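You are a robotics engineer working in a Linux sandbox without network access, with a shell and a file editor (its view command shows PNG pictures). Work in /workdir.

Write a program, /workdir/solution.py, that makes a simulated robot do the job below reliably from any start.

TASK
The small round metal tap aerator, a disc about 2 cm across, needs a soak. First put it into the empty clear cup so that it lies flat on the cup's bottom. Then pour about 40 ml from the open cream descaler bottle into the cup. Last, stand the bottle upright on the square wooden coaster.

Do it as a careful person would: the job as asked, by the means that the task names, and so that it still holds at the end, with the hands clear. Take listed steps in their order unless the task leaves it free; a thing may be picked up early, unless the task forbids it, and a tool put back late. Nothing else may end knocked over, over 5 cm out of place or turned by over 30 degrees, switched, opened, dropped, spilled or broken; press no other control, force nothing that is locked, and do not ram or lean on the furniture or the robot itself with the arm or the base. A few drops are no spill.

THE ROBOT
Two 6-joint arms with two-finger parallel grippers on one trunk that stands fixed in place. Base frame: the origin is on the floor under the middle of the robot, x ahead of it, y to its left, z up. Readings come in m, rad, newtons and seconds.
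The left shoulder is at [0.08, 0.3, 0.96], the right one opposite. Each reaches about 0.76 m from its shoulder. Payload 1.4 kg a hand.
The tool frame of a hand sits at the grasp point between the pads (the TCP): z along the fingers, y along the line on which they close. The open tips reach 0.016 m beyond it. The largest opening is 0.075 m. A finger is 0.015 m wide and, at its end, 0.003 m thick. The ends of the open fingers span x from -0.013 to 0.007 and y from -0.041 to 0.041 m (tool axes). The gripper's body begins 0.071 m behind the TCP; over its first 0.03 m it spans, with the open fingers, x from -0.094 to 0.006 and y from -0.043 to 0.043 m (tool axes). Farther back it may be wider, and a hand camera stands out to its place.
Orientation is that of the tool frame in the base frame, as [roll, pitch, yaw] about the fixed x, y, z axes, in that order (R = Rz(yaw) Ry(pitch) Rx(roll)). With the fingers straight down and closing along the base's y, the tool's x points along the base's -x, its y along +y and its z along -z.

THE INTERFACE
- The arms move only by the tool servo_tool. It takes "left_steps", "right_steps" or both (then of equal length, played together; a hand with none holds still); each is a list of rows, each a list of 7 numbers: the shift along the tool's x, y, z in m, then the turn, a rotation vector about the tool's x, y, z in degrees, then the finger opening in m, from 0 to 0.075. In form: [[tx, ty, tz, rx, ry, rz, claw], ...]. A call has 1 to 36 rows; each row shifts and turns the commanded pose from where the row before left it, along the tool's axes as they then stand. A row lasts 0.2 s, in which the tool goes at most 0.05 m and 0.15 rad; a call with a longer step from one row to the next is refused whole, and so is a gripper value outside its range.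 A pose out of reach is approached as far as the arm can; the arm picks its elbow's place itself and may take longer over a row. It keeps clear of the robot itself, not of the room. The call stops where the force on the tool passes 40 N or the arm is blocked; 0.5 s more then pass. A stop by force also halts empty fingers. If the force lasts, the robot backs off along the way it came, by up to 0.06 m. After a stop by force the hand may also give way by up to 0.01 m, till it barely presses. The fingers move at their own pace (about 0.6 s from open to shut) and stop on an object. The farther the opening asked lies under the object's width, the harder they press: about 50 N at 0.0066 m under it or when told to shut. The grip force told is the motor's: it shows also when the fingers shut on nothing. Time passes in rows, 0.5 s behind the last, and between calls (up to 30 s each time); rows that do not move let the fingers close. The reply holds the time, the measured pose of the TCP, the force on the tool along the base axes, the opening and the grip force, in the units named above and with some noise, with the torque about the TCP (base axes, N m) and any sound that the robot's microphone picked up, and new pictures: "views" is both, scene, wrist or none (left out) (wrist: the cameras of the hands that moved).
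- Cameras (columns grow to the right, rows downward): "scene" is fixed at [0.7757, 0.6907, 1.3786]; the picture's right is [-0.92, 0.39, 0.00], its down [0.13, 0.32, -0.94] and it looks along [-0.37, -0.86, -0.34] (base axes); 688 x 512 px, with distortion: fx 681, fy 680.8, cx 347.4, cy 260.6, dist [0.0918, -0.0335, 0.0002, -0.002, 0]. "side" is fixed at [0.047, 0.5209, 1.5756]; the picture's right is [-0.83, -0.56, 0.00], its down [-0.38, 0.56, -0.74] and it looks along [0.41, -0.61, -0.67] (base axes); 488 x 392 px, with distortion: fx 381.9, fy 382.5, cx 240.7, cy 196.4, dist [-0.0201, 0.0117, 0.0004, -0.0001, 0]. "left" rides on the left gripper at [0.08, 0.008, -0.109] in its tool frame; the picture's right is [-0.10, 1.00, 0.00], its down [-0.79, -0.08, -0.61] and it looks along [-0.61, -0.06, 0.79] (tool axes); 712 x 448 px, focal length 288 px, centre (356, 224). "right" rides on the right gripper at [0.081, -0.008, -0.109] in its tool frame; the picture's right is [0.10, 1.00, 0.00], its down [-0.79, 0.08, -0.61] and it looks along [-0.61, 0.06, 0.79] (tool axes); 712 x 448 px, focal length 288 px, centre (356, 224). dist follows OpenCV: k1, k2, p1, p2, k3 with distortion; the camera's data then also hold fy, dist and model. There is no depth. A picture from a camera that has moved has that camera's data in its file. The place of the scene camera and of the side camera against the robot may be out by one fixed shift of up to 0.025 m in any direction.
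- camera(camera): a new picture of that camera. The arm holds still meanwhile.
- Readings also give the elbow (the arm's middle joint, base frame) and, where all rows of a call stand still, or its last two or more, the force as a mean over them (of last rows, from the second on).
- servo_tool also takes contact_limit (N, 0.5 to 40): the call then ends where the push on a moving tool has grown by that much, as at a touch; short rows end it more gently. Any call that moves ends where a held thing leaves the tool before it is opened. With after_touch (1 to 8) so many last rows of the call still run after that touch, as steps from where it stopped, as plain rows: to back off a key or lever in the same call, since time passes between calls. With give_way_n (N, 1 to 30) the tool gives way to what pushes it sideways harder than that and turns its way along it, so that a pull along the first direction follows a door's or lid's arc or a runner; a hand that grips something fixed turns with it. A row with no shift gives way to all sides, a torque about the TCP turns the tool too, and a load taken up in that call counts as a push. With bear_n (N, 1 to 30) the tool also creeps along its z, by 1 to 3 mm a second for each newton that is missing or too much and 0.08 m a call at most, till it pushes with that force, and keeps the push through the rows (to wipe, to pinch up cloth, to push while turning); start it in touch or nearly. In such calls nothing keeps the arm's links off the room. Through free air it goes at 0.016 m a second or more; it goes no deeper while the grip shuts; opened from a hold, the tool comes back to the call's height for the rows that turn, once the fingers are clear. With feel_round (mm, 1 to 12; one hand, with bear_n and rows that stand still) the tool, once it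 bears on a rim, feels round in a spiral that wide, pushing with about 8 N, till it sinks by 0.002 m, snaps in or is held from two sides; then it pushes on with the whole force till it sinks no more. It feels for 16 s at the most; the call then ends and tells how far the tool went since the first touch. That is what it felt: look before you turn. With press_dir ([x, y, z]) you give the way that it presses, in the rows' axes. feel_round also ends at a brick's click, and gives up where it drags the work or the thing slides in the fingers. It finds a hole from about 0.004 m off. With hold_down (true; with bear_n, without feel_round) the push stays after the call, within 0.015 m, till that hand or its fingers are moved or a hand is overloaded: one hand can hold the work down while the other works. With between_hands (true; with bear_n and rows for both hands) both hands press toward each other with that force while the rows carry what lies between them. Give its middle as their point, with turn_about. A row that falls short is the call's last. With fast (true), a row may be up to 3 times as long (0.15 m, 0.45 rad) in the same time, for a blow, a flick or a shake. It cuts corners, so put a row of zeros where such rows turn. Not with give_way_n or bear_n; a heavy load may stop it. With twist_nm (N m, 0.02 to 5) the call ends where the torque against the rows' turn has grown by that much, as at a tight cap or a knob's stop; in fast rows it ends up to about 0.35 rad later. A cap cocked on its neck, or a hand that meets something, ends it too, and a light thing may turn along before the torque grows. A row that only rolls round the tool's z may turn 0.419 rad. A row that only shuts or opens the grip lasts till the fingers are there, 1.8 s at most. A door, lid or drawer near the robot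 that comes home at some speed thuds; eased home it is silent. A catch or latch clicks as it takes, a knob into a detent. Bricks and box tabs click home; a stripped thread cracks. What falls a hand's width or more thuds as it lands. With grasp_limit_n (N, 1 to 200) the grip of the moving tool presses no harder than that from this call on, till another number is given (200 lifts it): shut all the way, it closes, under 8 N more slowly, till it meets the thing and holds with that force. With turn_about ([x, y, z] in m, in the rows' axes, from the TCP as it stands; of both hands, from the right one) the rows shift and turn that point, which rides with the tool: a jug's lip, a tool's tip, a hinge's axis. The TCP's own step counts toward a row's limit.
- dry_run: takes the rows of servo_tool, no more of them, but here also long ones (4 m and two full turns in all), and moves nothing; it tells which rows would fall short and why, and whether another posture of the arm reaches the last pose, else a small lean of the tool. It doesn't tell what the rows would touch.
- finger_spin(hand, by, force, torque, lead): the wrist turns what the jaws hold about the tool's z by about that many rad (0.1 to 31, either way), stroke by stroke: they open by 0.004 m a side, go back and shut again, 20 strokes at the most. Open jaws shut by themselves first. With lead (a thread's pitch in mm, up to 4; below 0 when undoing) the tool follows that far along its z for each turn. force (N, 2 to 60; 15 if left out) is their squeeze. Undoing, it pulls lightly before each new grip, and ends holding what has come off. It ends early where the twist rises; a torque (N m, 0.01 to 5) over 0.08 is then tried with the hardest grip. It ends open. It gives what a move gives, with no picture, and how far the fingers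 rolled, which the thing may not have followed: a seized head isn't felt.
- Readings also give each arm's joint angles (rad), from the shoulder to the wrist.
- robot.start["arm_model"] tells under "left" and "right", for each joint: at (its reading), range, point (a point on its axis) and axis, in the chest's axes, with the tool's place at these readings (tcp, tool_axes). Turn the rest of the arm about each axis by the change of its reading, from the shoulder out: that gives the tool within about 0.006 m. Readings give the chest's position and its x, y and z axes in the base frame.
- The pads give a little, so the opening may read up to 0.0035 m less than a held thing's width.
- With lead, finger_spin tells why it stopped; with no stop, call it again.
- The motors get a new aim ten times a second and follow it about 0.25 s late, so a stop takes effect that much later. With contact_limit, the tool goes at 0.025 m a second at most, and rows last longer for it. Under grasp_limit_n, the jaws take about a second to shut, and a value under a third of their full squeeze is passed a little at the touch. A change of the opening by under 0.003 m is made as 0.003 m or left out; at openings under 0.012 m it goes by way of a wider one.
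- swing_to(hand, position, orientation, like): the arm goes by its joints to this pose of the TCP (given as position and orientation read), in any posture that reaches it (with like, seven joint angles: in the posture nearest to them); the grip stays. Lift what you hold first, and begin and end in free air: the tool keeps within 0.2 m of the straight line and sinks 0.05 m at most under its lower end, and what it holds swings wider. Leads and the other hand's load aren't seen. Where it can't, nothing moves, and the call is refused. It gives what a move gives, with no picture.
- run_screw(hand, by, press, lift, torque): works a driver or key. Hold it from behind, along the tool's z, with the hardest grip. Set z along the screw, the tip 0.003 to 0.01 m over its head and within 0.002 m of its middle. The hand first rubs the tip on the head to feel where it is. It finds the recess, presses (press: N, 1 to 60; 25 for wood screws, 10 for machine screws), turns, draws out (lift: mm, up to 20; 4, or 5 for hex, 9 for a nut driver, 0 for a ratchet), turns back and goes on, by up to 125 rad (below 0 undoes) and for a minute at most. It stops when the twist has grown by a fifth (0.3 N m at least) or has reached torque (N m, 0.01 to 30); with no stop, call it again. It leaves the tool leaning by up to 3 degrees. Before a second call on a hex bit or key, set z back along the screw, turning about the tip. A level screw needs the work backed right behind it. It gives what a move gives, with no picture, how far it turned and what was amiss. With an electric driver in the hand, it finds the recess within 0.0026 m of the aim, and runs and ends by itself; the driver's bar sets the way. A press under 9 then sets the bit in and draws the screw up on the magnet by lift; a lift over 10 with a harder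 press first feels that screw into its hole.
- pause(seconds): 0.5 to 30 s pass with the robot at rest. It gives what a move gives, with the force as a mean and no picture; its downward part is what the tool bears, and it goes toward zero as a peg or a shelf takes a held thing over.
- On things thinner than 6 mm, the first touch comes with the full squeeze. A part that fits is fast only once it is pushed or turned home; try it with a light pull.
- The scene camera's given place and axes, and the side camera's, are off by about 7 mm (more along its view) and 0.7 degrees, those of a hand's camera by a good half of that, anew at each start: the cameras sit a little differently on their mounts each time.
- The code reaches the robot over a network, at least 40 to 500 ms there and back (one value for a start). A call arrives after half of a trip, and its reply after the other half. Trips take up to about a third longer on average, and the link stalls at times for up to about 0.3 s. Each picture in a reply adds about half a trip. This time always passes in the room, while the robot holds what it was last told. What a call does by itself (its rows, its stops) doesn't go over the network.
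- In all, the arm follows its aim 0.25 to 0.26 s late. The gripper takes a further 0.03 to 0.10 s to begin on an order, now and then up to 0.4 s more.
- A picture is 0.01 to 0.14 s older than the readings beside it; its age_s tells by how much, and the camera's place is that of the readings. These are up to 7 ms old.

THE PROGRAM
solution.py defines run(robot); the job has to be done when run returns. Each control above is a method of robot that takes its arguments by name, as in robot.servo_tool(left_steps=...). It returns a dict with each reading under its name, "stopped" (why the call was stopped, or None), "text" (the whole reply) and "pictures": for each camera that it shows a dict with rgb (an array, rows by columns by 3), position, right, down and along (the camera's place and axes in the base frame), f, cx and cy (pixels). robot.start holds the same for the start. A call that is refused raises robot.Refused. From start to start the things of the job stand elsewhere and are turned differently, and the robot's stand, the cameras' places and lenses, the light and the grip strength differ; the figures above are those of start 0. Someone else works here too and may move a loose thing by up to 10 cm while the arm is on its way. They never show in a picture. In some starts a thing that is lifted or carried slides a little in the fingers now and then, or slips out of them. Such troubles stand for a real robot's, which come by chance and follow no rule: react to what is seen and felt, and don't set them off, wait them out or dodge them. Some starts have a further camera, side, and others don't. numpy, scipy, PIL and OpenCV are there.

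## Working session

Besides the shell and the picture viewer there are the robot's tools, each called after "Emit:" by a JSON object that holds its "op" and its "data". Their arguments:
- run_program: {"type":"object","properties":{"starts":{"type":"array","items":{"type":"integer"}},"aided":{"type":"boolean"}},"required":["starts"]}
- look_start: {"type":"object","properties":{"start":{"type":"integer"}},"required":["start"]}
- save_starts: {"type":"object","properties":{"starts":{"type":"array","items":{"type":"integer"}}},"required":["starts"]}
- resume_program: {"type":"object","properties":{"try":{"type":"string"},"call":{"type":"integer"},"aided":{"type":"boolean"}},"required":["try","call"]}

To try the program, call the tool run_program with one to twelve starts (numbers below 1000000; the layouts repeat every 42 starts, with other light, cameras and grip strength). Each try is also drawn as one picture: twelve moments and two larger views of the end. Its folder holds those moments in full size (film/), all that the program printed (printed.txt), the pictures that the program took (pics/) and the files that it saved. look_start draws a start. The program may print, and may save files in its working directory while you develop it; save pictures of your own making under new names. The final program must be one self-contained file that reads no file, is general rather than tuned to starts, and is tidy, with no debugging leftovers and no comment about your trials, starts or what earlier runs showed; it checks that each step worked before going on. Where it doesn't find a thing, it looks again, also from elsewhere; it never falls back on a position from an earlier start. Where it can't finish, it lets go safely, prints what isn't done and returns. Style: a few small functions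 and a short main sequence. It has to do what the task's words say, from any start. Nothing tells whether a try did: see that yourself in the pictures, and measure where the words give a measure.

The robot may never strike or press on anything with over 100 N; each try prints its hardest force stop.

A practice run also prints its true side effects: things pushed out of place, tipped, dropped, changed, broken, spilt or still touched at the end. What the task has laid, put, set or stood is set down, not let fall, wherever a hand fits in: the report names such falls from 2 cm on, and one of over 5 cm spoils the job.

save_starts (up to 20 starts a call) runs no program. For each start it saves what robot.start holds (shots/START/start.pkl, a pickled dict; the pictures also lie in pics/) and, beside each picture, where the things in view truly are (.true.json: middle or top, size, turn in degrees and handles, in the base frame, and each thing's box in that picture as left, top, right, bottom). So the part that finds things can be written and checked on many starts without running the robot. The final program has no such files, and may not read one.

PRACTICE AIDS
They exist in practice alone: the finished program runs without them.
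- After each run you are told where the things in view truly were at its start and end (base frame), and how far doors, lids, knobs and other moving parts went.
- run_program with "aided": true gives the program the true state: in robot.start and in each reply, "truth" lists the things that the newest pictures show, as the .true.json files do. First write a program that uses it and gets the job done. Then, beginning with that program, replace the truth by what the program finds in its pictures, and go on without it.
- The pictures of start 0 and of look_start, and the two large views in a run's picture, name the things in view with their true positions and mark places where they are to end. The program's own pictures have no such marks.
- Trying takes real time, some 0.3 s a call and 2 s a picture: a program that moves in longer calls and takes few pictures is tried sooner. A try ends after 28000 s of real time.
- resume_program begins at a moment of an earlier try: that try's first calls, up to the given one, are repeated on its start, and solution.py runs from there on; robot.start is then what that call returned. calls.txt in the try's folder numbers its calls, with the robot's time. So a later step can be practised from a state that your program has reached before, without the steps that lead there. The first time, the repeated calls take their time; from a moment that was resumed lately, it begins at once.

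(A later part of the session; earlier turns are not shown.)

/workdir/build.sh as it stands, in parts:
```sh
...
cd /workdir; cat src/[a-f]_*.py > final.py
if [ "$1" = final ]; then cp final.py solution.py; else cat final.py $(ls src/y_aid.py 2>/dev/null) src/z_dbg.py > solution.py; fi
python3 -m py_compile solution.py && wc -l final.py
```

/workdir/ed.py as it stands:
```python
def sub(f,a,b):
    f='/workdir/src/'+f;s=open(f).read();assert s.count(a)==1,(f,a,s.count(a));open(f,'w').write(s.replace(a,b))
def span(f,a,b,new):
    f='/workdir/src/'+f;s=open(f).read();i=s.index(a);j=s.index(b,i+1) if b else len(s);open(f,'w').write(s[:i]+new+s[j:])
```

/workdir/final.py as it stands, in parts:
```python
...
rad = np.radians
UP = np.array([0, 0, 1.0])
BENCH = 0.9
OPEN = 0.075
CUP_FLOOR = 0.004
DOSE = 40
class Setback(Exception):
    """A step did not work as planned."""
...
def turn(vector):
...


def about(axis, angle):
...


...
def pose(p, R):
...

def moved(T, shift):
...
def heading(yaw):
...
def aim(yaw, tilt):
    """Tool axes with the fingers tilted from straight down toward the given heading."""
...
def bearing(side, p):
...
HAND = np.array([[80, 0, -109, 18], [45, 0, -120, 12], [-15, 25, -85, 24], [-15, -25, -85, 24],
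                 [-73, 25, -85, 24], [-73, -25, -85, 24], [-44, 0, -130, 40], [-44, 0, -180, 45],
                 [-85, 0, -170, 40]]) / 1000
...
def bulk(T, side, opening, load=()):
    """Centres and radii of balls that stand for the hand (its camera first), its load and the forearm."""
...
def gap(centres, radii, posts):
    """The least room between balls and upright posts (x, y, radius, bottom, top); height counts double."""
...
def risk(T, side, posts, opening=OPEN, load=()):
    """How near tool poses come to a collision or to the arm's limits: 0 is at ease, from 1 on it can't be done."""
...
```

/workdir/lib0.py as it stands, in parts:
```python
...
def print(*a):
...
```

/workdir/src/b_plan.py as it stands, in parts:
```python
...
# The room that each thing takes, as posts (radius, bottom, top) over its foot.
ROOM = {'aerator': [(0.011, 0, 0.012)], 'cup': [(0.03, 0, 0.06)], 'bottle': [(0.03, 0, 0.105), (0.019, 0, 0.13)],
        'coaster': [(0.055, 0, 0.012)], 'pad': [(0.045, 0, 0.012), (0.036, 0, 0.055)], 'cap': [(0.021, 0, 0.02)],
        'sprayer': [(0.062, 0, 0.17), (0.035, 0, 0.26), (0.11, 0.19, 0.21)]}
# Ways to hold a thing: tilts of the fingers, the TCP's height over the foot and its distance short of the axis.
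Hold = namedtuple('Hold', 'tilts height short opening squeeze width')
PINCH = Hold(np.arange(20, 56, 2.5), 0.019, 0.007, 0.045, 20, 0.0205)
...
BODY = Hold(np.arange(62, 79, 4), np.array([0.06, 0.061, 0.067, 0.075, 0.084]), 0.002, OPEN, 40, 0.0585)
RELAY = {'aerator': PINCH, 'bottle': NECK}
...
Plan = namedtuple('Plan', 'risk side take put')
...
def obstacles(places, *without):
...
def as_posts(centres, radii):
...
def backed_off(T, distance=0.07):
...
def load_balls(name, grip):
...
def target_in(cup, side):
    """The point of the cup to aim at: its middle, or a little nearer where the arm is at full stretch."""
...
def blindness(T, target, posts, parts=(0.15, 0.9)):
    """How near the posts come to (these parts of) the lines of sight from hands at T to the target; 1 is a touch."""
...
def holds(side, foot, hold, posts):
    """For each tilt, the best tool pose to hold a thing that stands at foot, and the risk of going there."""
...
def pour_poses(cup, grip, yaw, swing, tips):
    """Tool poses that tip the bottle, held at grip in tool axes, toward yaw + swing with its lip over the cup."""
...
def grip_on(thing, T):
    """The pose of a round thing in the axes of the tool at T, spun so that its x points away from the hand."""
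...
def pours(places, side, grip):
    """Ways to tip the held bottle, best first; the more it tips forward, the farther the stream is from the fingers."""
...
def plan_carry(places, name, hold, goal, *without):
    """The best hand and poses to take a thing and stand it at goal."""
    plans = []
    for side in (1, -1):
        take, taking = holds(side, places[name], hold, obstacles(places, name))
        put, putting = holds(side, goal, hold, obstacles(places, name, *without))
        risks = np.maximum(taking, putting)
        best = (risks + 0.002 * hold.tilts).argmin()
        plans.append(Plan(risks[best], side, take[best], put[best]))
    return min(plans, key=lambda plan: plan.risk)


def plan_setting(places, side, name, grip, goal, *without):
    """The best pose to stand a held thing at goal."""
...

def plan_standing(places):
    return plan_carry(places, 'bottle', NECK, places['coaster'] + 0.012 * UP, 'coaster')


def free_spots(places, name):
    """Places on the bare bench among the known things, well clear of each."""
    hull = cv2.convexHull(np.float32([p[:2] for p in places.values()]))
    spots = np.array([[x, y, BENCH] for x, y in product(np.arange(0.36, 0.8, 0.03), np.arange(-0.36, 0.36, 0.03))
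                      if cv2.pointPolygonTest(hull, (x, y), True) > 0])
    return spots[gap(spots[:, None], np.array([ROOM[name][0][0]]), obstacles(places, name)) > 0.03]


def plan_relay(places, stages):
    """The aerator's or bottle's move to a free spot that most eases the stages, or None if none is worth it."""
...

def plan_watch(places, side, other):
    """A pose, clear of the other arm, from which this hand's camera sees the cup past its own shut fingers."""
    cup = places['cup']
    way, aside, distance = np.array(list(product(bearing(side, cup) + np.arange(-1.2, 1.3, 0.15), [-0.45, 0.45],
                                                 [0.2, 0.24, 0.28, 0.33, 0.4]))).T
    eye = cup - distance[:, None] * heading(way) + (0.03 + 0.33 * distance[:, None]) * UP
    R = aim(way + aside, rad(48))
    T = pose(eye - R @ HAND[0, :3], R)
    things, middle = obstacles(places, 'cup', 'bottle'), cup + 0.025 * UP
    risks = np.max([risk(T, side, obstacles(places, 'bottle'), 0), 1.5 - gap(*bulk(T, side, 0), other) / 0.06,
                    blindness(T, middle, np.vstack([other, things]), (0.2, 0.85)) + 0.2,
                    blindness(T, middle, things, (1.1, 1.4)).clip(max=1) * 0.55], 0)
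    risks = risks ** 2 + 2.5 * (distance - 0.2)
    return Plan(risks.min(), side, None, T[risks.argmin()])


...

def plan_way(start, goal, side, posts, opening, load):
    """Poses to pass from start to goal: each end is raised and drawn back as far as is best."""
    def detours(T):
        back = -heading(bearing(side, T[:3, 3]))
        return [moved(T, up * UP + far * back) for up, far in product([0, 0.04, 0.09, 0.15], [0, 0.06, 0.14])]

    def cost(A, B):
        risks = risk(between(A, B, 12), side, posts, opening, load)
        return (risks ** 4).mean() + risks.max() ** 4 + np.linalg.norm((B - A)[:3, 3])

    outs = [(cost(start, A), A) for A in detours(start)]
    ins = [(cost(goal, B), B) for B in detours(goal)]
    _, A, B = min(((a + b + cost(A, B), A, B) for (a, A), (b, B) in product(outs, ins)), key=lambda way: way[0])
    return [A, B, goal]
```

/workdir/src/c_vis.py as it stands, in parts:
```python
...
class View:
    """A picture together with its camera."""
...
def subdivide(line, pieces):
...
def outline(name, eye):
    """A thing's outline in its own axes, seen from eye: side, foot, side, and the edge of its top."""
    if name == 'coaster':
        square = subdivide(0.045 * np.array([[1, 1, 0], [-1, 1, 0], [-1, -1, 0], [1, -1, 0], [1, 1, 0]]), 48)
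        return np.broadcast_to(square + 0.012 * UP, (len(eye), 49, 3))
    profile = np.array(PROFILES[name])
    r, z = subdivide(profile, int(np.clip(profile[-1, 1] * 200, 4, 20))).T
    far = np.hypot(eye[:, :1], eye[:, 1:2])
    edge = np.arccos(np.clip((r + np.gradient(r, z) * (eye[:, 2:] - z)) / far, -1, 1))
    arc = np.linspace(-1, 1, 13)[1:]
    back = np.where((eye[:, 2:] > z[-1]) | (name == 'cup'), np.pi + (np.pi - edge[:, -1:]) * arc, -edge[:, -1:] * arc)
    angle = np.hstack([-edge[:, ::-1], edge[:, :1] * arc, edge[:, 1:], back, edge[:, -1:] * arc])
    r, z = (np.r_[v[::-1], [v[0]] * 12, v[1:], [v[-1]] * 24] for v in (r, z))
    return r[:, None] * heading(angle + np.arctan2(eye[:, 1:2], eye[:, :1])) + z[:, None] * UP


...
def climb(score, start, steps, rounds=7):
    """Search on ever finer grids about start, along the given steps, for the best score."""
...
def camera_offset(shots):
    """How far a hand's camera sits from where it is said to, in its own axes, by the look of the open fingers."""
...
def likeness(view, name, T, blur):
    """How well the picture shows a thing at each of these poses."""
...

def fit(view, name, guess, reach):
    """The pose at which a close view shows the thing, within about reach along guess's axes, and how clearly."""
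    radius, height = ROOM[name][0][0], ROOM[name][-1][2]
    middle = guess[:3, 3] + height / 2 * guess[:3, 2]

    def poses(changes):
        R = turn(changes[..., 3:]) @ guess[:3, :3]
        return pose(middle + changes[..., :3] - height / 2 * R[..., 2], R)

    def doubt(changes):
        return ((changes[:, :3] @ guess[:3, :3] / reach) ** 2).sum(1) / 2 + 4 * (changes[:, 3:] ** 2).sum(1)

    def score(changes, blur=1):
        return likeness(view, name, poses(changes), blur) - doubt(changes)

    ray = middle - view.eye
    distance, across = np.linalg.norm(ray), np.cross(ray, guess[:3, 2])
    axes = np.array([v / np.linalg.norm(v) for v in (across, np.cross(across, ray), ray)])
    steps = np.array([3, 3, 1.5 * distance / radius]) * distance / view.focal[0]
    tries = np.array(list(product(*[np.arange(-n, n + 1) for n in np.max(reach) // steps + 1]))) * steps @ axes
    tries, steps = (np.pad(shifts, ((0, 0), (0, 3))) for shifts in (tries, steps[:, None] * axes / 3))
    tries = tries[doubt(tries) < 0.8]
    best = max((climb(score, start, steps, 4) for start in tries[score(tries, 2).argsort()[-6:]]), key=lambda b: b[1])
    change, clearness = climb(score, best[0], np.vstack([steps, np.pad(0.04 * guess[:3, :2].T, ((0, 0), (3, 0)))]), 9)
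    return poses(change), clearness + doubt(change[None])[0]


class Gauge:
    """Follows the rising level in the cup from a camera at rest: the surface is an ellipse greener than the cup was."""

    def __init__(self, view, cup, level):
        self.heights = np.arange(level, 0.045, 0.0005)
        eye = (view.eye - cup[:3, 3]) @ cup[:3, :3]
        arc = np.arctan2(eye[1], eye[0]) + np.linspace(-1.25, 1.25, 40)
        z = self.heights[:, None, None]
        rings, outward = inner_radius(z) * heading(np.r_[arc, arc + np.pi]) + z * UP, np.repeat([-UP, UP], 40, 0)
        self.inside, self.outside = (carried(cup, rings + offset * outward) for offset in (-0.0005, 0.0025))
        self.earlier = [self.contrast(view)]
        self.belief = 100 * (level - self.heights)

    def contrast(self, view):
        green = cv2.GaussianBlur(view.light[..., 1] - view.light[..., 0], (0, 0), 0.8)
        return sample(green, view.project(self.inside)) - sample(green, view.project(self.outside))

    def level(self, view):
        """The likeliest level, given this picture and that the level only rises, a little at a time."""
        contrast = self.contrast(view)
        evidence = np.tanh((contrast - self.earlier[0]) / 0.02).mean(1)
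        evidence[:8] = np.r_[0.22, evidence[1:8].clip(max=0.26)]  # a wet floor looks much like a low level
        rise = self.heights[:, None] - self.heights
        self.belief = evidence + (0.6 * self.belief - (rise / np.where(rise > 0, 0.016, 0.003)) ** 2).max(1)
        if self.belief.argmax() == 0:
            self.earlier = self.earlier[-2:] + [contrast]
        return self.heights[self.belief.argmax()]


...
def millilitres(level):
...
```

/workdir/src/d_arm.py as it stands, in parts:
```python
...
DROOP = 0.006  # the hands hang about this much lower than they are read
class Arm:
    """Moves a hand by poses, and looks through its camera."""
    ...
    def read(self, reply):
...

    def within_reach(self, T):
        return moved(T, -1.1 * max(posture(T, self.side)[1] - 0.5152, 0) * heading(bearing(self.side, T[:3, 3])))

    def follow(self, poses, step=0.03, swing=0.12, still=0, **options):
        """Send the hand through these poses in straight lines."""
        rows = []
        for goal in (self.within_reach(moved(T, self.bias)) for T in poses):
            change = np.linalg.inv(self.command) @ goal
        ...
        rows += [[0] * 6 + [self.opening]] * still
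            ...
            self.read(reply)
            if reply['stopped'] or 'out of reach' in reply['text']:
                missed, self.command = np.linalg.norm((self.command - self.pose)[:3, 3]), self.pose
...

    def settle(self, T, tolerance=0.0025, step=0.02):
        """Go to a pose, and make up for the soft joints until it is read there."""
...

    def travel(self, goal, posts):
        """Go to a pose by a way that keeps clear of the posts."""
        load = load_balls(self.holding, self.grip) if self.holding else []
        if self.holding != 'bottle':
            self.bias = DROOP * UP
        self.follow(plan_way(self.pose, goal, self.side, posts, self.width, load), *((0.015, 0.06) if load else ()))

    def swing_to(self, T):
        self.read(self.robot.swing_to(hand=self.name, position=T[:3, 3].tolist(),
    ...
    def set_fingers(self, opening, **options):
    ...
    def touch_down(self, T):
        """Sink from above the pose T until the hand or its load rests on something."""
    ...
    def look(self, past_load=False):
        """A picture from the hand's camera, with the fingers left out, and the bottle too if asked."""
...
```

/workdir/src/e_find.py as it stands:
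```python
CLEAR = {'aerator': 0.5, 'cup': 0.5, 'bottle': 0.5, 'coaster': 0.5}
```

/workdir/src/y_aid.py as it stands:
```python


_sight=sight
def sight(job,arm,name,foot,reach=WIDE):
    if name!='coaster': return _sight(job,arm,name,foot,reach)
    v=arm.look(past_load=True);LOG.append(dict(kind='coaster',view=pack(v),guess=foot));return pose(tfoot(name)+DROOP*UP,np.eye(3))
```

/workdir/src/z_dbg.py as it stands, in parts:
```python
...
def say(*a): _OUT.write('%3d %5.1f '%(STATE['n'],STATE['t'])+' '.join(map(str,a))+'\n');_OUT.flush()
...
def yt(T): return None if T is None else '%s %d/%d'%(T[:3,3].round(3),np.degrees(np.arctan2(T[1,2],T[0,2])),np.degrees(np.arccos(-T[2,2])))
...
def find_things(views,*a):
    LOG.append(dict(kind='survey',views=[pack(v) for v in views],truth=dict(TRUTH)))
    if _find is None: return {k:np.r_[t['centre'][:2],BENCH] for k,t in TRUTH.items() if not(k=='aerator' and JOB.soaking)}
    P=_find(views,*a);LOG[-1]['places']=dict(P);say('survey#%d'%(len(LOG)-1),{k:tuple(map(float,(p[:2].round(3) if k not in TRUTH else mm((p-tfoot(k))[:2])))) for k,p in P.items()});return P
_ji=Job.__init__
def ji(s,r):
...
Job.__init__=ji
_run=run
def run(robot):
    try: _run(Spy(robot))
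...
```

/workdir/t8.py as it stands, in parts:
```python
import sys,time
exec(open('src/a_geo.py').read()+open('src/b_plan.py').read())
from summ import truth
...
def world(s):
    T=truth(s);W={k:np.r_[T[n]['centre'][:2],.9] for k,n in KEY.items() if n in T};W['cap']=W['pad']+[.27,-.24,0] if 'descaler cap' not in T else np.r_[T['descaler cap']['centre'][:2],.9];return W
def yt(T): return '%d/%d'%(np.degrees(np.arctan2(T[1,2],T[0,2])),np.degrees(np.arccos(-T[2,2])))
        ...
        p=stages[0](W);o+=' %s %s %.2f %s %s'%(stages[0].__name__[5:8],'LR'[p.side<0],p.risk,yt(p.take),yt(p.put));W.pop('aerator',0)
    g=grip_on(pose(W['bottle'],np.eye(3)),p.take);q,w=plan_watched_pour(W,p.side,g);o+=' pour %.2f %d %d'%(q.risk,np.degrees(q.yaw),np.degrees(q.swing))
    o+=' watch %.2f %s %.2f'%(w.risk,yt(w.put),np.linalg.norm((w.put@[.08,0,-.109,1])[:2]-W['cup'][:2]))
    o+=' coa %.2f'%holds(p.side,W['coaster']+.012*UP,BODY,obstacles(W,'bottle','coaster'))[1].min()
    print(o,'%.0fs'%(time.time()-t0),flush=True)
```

View /workdir/view/a.jpg

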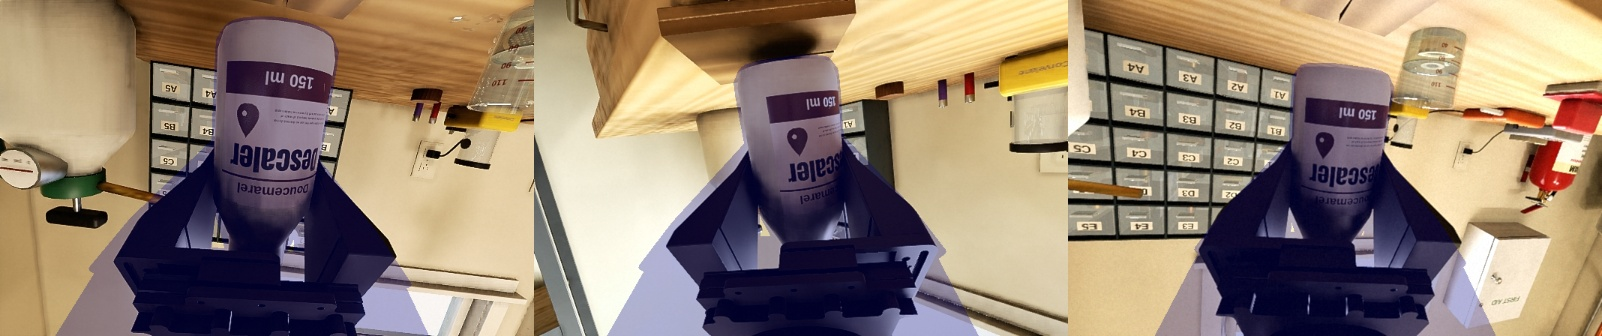

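```bash
cd /workdir && python3 - <<'EOF'
from ed import *
# --- planning
span('b_plan.py',"ROOM = {","# Ways to hold",'''ROOM = {'aerator': [(0.011, 0, 0.012)], 'cup': [(0.03, 0, 0.06)], 'bottle': [(0.03, 0, 0.105), (0.019, 0, 0.13)],
        'coaster': [(0.055, 0, 0.012)], 'cap': [(0.021, 0, 0.02)],
        'pad': [(0.033, 0, 0.012), (0.019, 0, 0.055)], 'pad end': [(0.033, 0, 0.012), (0.019, 0, 0.055)],
        'sprayer': [(0.062, 0, 0.17), (0.035, 0, 0.26), (0.11, 0.19, 0.21)]}
''')
span('b_plan.py',"def plan_standing","def free_spots",'''def plan_standing(places, hold=BODY):
    return plan_carry(places, 'bottle', hold, places['coaster'] + 0.012 * UP, 'coaster')


''')
span('b_plan.py',"def plan_watch(","def plan_way",'''def plan_watch(places, side, name, other, load=()):
    """A pose, clear of the other arm, from which this hand's camera sees a thing past its shut fingers and load."""
    tilt, lift, askance = (42, 0.07, 0.55) if load else (48, 0.03, 0.45)
    way, aside, distance = np.array(list(product(bearing(side, places[name]) + np.arange(-1.2, 1.3, 0.15),
                                                 [-askance, askance], [0.2, 0.24, 0.28, 0.33, 0.4]))).T
    eye = places[name] - distance[:, None] * heading(way) + (lift + 0.33 * distance[:, None]) * UP
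    R = aim(way + aside, rad(tilt))
    T = pose(eye - R @ HAND[0, :3], R)
    things, middle = obstacles(places, name), places[name] + 0.4 * ROOM[name][0][2] * UP
    risks = np.max([risk(T, side, obstacles(places), 0, load), 1.5 - gap(*bulk(T, side, 0), other) / 0.06,
                    blindness(T, middle, np.vstack([other, things]), (0.2, 0.85)),
                    0.55 * blindness(T, middle, things, (1.1, 1.4)).clip(max=1)], 0)
    risks = risks ** 2 + 2.5 * abs(distance - 0.2 - 0.04 * bool(load))
    return Plan(risks.min(), side, None, T[risks.argmin()])


def plan_watched_pour(places, side, grip):
    """The pour and the other hand's place to watch it from that go best together."""
    load = load_balls('bottle', grip)
    pairs = [(pour, plan_watch(places, -side, 'cup', as_posts(*bulk(pour.poses, side, 0.06, load))))
             for pour in pours(places, side, grip)[:50]]
    return min(pairs, key=lambda pair: pair[0].risk ** 2 + pair[0].risk / 3 + pair[1].risk)


''')
sub('b_plan.py',"""        put, putting = holds(side, goal, hold, obstacles(places, name, *without))
""","""        put, putting = holds(side, goal, hold, obstacles(places, name, *without))
""")
# --- vision
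span('c_vis.py',"    if name == 'coaster':\n        square","    profile = np.array",'''    if name == 'coaster':
        square = subdivide(0.045 * np.array([[1, 1, 0], [-1, 1, 0], [-1, -1, 0], [1, -1, 0], [1, 1, 0]]), 40)
        behind = (eye[:, None, :2] * np.sign(square[:, :2]) * (abs(square[:, :2]) > 0.0449)).max(-1) < 0.045
        return np.concatenate([square + 0.012 * UP + 0 * eye[:, None], square + 0.012 * UP * behind[..., None]], 1)
''')
span('c_vis.py',"def fit(view","class Gauge",'''def fit(view, name, guess, reach):
    """The pose at which a close view shows the thing, within about reach along guess's axes, and how clearly."""
    radius, height = ROOM[name][0][0], ROOM[name][-1][2]
    middle = guess[:3, 3] + height / 2 * guess[:3, 2]

    def poses(changes):
        R = guess[:3, :3] @ turn(changes[..., 3:] * [1, 1, 0]) @ about(UP, changes[..., 5])
        return pose(middle + changes[..., :3] - height / 2 * R[..., 2], R)

    def doubt(changes):
        return ((changes[:, :3] @ guess[:3, :3] / reach) ** 2).sum(1) / 2 + 4 * (changes[:, 3:5] ** 2).sum(1)

    def score(changes, blur=1):
        return likeness(view, name, poses(changes), blur) - doubt(changes)

    ray = middle - view.eye
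    distance, across = np.linalg.norm(ray), np.cross(ray, guess[:3, 2])
    shifts = np.array([3, 3, 1.5 * distance / radius]) * distance / view.focal[0]
    steps = np.diag([0, 0, 0, 0.12, 0.12, 0.16])
    steps[:3, :3] = [shift * v / np.linalg.norm(v) for shift, v in zip(shifts, (across, np.cross(across, ray), ray))]
    spans, spin = [np.arange(-n, n + 1) for n in np.max(reach) // shifts + 1], [5] * (name == 'coaster')
    tries = np.array(list(product(*spans, [0], [0], range(10 if spin else 1)))) @ steps
    tries = tries[doubt(tries) < 0.8]
    starts = tries[score(tries, 2).argsort()[-6:]]
    best = max((climb(score, start, steps[[0, 1, 2] + spin] / 3, 4) for start in starts), key=lambda found: found[1])
    change, clearness = climb(score, best[0], steps[[0, 1, 2, 3, 4] + spin] / 3, 9)
    return poses(change), clearness + doubt(change[None])[0]


''')
sub('d_arm.py',"""        load = load_balls(self.holding, self.grip) if self.holding else []
        if self.holding != 'bottle':
            self.bias = DROOP * UP
        self.follow(plan_way(self.pose, goal, self.side, posts, self.width, load), *((0.015, 0.06) if load else ()))
""","""        if self.holding != 'bottle':
            self.bias = DROOP * UP
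        pace = (0.015, 0.06) if self.holding else ()
        self.follow(plan_way(self.pose, goal, self.side, posts, self.width, self.load()), *pace)
""")
sub('d_arm.py',"    def within_reach","""    def load(self):
        return load_balls(self.holding, self.grip) if self.holding else []

    def within_reach""")
span('d_arm.py',"            if reply['stopped'] or 'out of reach'","    def settle",'''            missed = np.linalg.norm((self.command - self.pose)[:3, 3])
            if reply['stopped'] or 'out of reach' in reply['text']:
                self.command = self.pose
            if self.holding and self.width < 0.012:
                self.holding = None
                raise Setback(f'something slipped out of the {self.name} hand')
            if reply['stopped'] or 'out of reach' in reply['text'] and missed > 0.045:
                raise Setback(f"the {self.name} hand was held up: {reply['stopped'] or 'out of reach'}")

''')
EOF
cat > src/f_job.py <<'EOF'


# ---------------------------------------------------------------- handling things

WIDE = (0.04, 0.04, 0.03)  # how far a thing may seem to be from where another camera placed it


class Job:
    """What is known of the bench, and how far the work has come."""

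    def __init__(self, robot):
        self.robot = robot
        self.arms = {side: Arm(robot, side) for side in (1, -1)}
        self.places = {}
        self.soaking = False
        self.level = CUP_FLOOR

    def other_arm(self, arm):
        other = self.arms[-arm.side]
        return as_posts(*bulk(other.pose, other.side, OPEN, other.load()))

    def posts(self, arm, *without):
        return np.vstack([obstacles(self.places, *without), self.other_arm(arm)])


def lookout(side, steep=False):
    """A pose high over the bench's edge from which the hand's camera sees the bench, aslant or from above."""
    x, y, z, yaw, tilt, roll = (0.406, 0.103, 1.232, 10.4, 49.7, 161) if steep else (0.331, 0.244, 1.158, -23.7, 33.5, -15)
    return pose([x, y * side, z], aim(rad(yaw * side), rad(tilt)) @ about(UP, rad(roll * side)))


def get_ready(job):
    """Raise the hands, drawing them back first if they hang in front of the bench."""
    for arm in job.arms.values():
        (_, y, z), R = arm.pose[:3, 3], arm.pose[:3, :3]
        arm.follow([pose([0.25, y, height], R) for height in (z, 0.98) if z < 0.98] + [lookout(arm.side)])


def survey(job):
    """Look over the bench with the empty hands' cameras and the fixed ones, and place the things on it."""
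    views = []
    for arm in job.arms.values():
        if not arm.holding:
            arm.swing_to(lookout(arm.side, steep=True))
            shots = [(arm.look(), arm.pose)]
            arm.swing_to(lookout(arm.side))
            shots.append((arm.look(), arm.pose))
            arm.camera_offset = arm.camera_offset + camera_offset(shots)[0]
            views += [view for view, _ in shots]
    views += [View(job.robot.camera(camera=name)['pictures'][name]) for name in ('scene', 'side')
              if name in job.robot.start['pictures']]
    absent = [arm.holding for arm in job.arms.values()] + ['aerator'] * job.soaking
    job.places = find_things(views, [name for name in ROOM if name not in absent])


def sight(job, arm, name, foot, reach=WIDE):
    """The pose of a thing near foot as this hand's camera shows it; raises Setback if it isn't there."""
    seen, clearness = fit(arm.look(past_load=True), name, pose(foot, np.eye(3)), reach)
    if clearness < CLEAR[name]:
        raise Setback(f'the {name} is not where it was')
    job.places[name] = np.r_[seen[:2, 3], job.places[name][2]]
    return seen


def go_home(job, arm):
    """Take the hand out of the way; a bottle in it is kept upright."""
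    if arm.holding == 'bottle':
        arm.travel(pose([0.36, 0.24 * arm.side, 1.03], np.eye(3)) @ np.linalg.inv(arm.grip), job.posts(arm))
    else:
        arm.travel(lookout(arm.side), job.posts(arm))
    if not arm.holding:
        arm.set_fingers(OPEN)


def withdraw(job):
    """Break off whatever the hands were doing, and clear the view of the bench."""
    for arm in sorted(job.arms.values(), key=lambda arm: not arm.holding):
        if arm.holding == 'bottle':
            axis = (arm.pose @ arm.grip)[:3, 2]
            upright = turn(np.cross(axis, UP) / np.sinc(np.arccos(axis[2]) / np.pi)) @ arm.pose[:3, :3]
            arm.follow([pose(arm.pose[:3, 3] + 0.04 * UP, upright)], 0.01, 0.08)
        elif not arm.holding and arm.pose[2, 3] < BENCH + 0.15:
            arm.set_fingers(min(arm.width + 0.025, OPEN))
            arm.bias = DROOP * UP
            arm.follow([backed_off(arm.pose)], 0.015)
    for arm in sorted(job.arms.values(), key=lambda arm: bool(arm.holding)):
        go_home(job, arm)


def take(job, name, hold, plan):
    """Home in on a thing with the hand's camera, grip it and lift it."""
    arm, foot = job.arms[plan.side], job.places[name]
    T = moved(plan.take, -foot)
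    way = np.arctan2(T[1, 2], T[0, 2])
    first = backed_off(T) if name == 'aerator' else pose(0.11 * UP - 0.08 * heading(way), aim(way, rad(48)))
    arm.set_fingers(hold.opening)
    arm.travel(arm.within_reach(moved(first, foot)), job.posts(arm))
    foot = sight(job, arm, name, foot + DROOP * UP)[:3, 3]
    if name == 'bottle':
        arm.follow([backed_off(moved(T, foot))])
    arm.settle(backed_off(moved(T, foot), 0.03 if name == 'aerator' else 0.05))
    seen = sight(job, arm, name, foot, 0.012)
    if name == 'aerator':
        arm.touch_down(moved(T, seen[:3, 3]))
        seen = sight(job, arm, name, seen[:3, 3], 0.008)
    else:
        arm.settle(moved(T, seen[:3, 3]), 0.004, 0.01)
    arm.set_fingers(0, grasp_limit_n=hold.squeeze)
    if abs(arm.width - hold.width) > 0.005:
        raise Setback(f'the fingers missed the {name}')
    arm.holding, arm.grip = name, grip_on(seen, arm.pose)
    arm.grip[1, 3] = 0
    del job.places[name]
    arm.settle(moved(arm.pose, 0.03 * UP - 0.015 * heading(bearing(arm.side, foot))), 0.008, 0.008)


def check_grip(arm):
    """See how the bottle now sits in the fingers."""
    seen, clearness = fit(arm.look(), 'bottle', arm.pose @ arm.grip, (0.012, 0.005, 0.02))
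    if clearness < CLEAR['bottle']:
        raise Setback('the bottle has shifted in the fingers')
    arm.grip = grip_on(seen, arm.pose)


def let_go(arm, opening):
    arm.holding = None
    arm.set_fingers(opening)


def set_down(job, arm, goal, *without):
    """Carry the held thing to goal, lower it until it stands, let go and back off."""
    name = arm.holding
    arm.travel(moved(plan_setting(job.places, arm.side, name, arm.grip, goal, *without).put, 0.04 * UP),
               job.posts(arm, *without))
    if name == 'bottle':
        check_grip(arm)
    arm.touch_down(moved(plan_setting(job.places, arm.side, name, arm.grip, goal, *without).put, DROOP * UP))
    foot = (arm.pose @ arm.grip)[:3, 3]
    job.places[name] = np.r_[foot[:2], goal[2]]
    let_go(arm, min(arm.width + 0.025, OPEN))
    arm.bias = DROOP * UP + (arm.bias * [1, 1, 0])
    arm.follow([backed_off(arm.pose)], 0.015)
    sight(job, arm, name, foot, 0.02)
    go_home(job, arm)


def put_aside(job, arm, stage):
    """Stand the held thing on a free spot that suits both this hand and the stage that comes next."""
    def trouble(spot):
        setting = plan_setting(job.places, arm.side, arm.holding, arm.grip, spot).risk
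        return setting ** 3 + min(stage({**job.places, arm.holding: spot}).risk, 1.5) ** 3 if setting < 1 else 9 + setting

    set_down(job, arm, min(free_spots(job.places, arm.holding), key=trouble))


def holder(job, name, can_go_on, stage):
    """The arm that holds the named thing and can go on with it, if any; whatever else is held is put aside."""
    for arm in job.arms.values():
        if arm.holding == name and can_go_on(arm):
            return arm
        if arm.holding:
            put_aside(job, arm, stage)


def prepare(job, *stages):
    """The plan for the first of these stages, after moving aside or nearer what makes it hard."""
    for _ in range(3):
        plan = stages[0](job.places)
        relay = plan_relay(job.places, stages) if plan.risk > 0.85 else None
        if relay is None:
            break
        name, spot, carry = relay
        take(job, name, RELAY[name], carry)
        set_down(job, job.arms[carry.side], spot)
    plan = stages[0](job.places)
    if plan.risk > 1.25:
        raise Setback('there is no clear way to do it')
    return plan


# ---------------------------------------------------------------- the job

def put_aerator_in_cup(job):
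    holder(job, None, lambda arm: False, plan_insertion)
    plan = prepare(job, plan_insertion, plan_pouring)
    arm, R = job.arms[plan.side], plan.put[:3, :3]
    take(job, 'aerator', PINCH, plan)
    height = np.interp(-R[2, 2], [0.35, 0.7], [0.062, 0.056])
    T = pose(height * UP - R @ (arm.grip @ [0, 0, 0.006, 1])[:3], R)
    near = 0.025 * UP - 0.03 * heading(bearing(arm.side, job.places['cup']))
    arm.travel(moved(T, job.places['cup'] + near + 0.01 * UP), job.posts(arm))
    cup = sight(job, arm, 'cup', job.places['cup'] + DROOP * UP)
    arm.settle(moved(T, target_in(cup[:3, 3], arm.side) + near * [0.3, 0.3, 0.7]))
    cup = sight(job, arm, 'cup', cup[:3, 3], 0.012)
    arm.settle(moved(T, target_in(cup[:3, 3] + 0.06 * (cup[:3, 2] - UP), arm.side)), 0.003, 0.006)
    let_go(arm, arm.width + 0.008)
    arm.follow([moved(arm.pose, near * [0.3, 0.3, 1]), moved(arm.pose, near * [2, 2, 1.2])], 0.01)
    if fit(arm.look(), 'aerator', moved(cup, CUP_FLOOR * UP), (0.025, 0.025, 0.008))[1] < CLEAR['aerator']:
        raise Setback('the aerator is not seen to lie flat in the cup')
    job.soaking = True
    go_home(job, arm)


def dose(job, arm, watcher, tipped):
    """Tip the bottle bit by bit while the other hand's camera reads the level in the cup."""
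    view = watcher.look()
    cup, clearness = fit(view, 'cup', pose(job.places['cup'] + DROOP * UP, np.eye(3)), WIDE)
    if clearness < CLEAR['cup']:
        raise Setback('the cup cannot be seen well')
    gauge, tip = Gauge(view, cup, job.level), 60
    while millilitres(job.level) < DOSE - 4:
        start = job.level
        while millilitres(job.level) < DOSE - 3:
            clock = arm.clock
            arm.follow([tipped(tip)], swing=0.03)
            arm.bias += 0.3 * (tipped(tip) - arm.pose)[:3, 3]
            job.level = gauge.level(watcher.look())
            tip += min(arm.clock - clock, 1.5) * (0.3 if job.level > start else 1 if tip > 66 else 2)
            if tip > 100:
                raise Setback('the bottle is empty')
        arm.follow([tipped(tip - 12)], swing=0.07, still=8)
        job.level, tip = gauge.level(watcher.look()), tip - 4
    arm.follow([tipped(55)], swing=0.06)


def pour_descaler(job):
    if millilitres(job.level) >= DOSE - 4:
        return
    arm = holder(job, 'bottle', lambda arm: pours(job.places, arm.side, arm.grip)[0].risk < 0.85, plan_pouring)
    if arm is None:
        plan = prepare(job, plan_pouring)
        arm = job.arms[plan.side]
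        take(job, 'bottle', BODY, plan)
    check_grip(arm)
    pour, watch = plan_watched_pour(job.places, arm.side, arm.grip)
    cup, watcher = job.places['cup'] + DROOP * UP, job.arms[watch.side]

    def tipped(tip):
        return pour_poses(target_in(cup, arm.side), arm.grip, pour.yaw, pour.swing, np.array(tip))

    arm.travel(tipped(0), job.posts(arm))
    arm.follow([tipped(15)], 0.01, 0.06)
    arm.settle(tipped(30), 0.006, 0.01)
    check_grip(arm)
    seen = sight(job, arm, 'cup', cup)
    cup = seen[:3, 3] + 0.06 * (seen[:3, 2] - UP)
    arm.follow([tipped(42)], 0.01, 0.06)
    arm.settle(tipped(55), 0.004, 0.01)
    watcher.set_fingers(0)
    watcher.travel(watch.put, job.posts(watcher))
    job.robot.pause(seconds=2)
    dose(job, arm, watcher, tipped)
    go_home(job, watcher)
    arm.follow([tipped(tip) for tip in (42, 30, 15, 0)], 0.01, 0.06)


def stand_bottle_on_coaster(job):
    def top():
        return job.places['coaster'] + 0.012 * UP

    arm = holder(job, 'bottle', lambda arm: plan_setting(job.places, arm.side, 'bottle', arm.grip, top(),
                                                         'coaster').risk < 0.9, plan_standing)
    if arm is None:
        plan = prepare(job, plan_standing)
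        arm = job.arms[plan.side]
        take(job, 'bottle', BODY, plan)
    arm.travel(plan_watch(job.places, arm.side, 'coaster', job.other_arm(arm), arm.load()).put, job.posts(arm))
    sight(job, arm, 'coaster', job.places['coaster'] + DROOP * UP)
    set_down(job, arm, top(), 'coaster')


def run(robot):
    job = Job(robot)
    steps = [put_aerator_in_cup, pour_descaler, stand_bottle_on_coaster]
    for attempt in range(6):
        try:
            withdraw(job) if attempt else get_ready(job)
            survey(job)
            while steps:
                steps[0](job)
                steps.pop(0)
            return
        except (Setback, robot.Refused) as setback:
            print('Starting over from here:', setback)
    print('Not done:', ', '.join(step.__name__.replace('_', ' ') for step in steps))
EOF
python3 - <<'EOF'
from ed import *
sub('z_dbg.py',"    if _find is None: return {k:np.r_[t['centre'][:2],BENCH] for k,t in TRUTH.items() if not(k=='aerator' and JOB.soaking)}\n","""    if _find is None:
        P={k:np.r_[t['centre'][:2],BENCH] for k,t in TRUTH.items() if k in a[0]};d=.018*heading(rad(TRUTH['pad']['yaw']));P['pad end']=P['pad']+d;P['pad']=P['pad']-d;return P
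""")
sub('z_dbg.py',"_run=run\n","_pr=print\ndef print(*a): say('PRINT',*a);_pr(*a)\n_run=run\n")
s=open('t8.py').read()
s=s.replace("np.r_[T['descaler cap']['centre'][:2],.9];return W","np.r_[T['descaler cap']['centre'][:2],.9];W['pad end']=W['pad']+[0,.018,0];W['pad']=W['pad']-[0,.018,0];return W")
s=s.replace("g=grip_on(pose(W['bottle'],np.eye(3)),p.take);","g=grip_on(pose(W.pop('bottle'),np.eye(3)),p.take);")
s=s.replace("    print(o,","    c=plan_watch(W,p.side,'coaster',np.array([[0,0,0,0,0.]]),load_balls('bottle',g));o+=' look %.2f %s'%(c.risk,yt(c.put))\n    print(o,")
open('t8.py','w').write(s)
open('src/e_find.py','w').write("\n\nCLEAR = {'aerator': 1.3, 'cup': 0.7, 'bottle': 0.9, 'coaster': 0.5}\n")
EOF
rm src/y_aid.py; ./build.sh; python3 t8.py 0 2 3 5 8 9 16 19 21 22 23 24 | cut -c1-210
```

```text
918 final.py
 0 ins L 0.03 -41/47 -25/48 pou R 0.26 -16/66 -28/66 pour 0.28 31 70 watch 0.20 -42/48 0.28 coa 0.03 look 0.00 -11/42 1s
 2 ins R 0.88 53/25 31/23 pou R 0.25 -42/66 4/66 pour 0.08 46 -59 watch 0.10 -59/48 0.24 coa 0.00 look 0.00 -61/42 5s
 3 ins L 0.80 -33/35 -21/35 pou L 0.67 -8/74 -41/74 pour 0.00 -21 50 watch 0.40 50/48 0.24 coa 0.00 look 0.00 -98/42 1s
 5 ins L 0.87 22/25 -25/23 pou R 0.42 -6/70 -10/70 pour 0.07 42 -59 watch 0.11 -60/48 0.24 coa 0.01 look 0.00 0/42 5s
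 8 ins L 0.50 -10/50 -12/59 [0.97: bottle by -1 to [0.69 0.03] 0.00] pou L 0.27 -30/66 -32/66 pour 0.37 -27 -70 watch 0.50 26/48 0.40 coa 0.00 look 0.00 -98/42 3s
 9 ins L 0.87 -20/50 -24/68 pou R 0.94 19/78 19/78 pour 0.76 39 70 watch 0.33 -15/48 0.33 coa 0.00 look 0.00 0/42 8s
16 [1.25: aerator by 1 to [0.6  0.03] 0.86] ins L 0.76 10/50 -8/64 pou L 0.73 -36/78 -49/78 pour 0.23 -38 -70 watch 0.33 18/48 0.33 coa 0.00 look 0.04 -80/42 7s
19 ins L 0.61 37/50 -9/59 pou L 0.72 -26/70 -40/70 pour 0.63 -16 -70 watch 0.52 10/48 0.40 coa 0.38 look 0.23 -71/42 1s
21 [1.45: aerator by 1 to [0.6  0.03] 0.78] [1.31: bottle by -1 to [ 0.75 -0.15] 0.00] ins R 0.80 31/50 19/64 pou R 0.75 -2/74 -11/74 pour 0.65 27 70 watch 0.50 -19/48 0.40 coa 0.01 look 0.00 -45/42 6s
22 ins L 0.58 -24/29 -23/40 pou R 0.33 17/70 0/70 pour 0.14 49 70 watch 0.15 -40/48 0.24 coa 0.00 look 0.00 -4/42 1s
23 ins L 0.93 -39/35 -26/35 pou R 0.56 16/62 20/62 pour 0.07 31 -59 watch 0.15 -60/48 0.24 coa 0.00 look 0.00 9/42 4s
24 [0.90: bottle by -1 to [ 0.69 -0.06] 0.10] ins L 0.90 -16/54 -28/56 pou R 0.27 -1/66 15/66 pour 0.07 35 -59 watch 0.15 -54/48 0.24 coa 0.00 look 0.00 -50/42 10s
```

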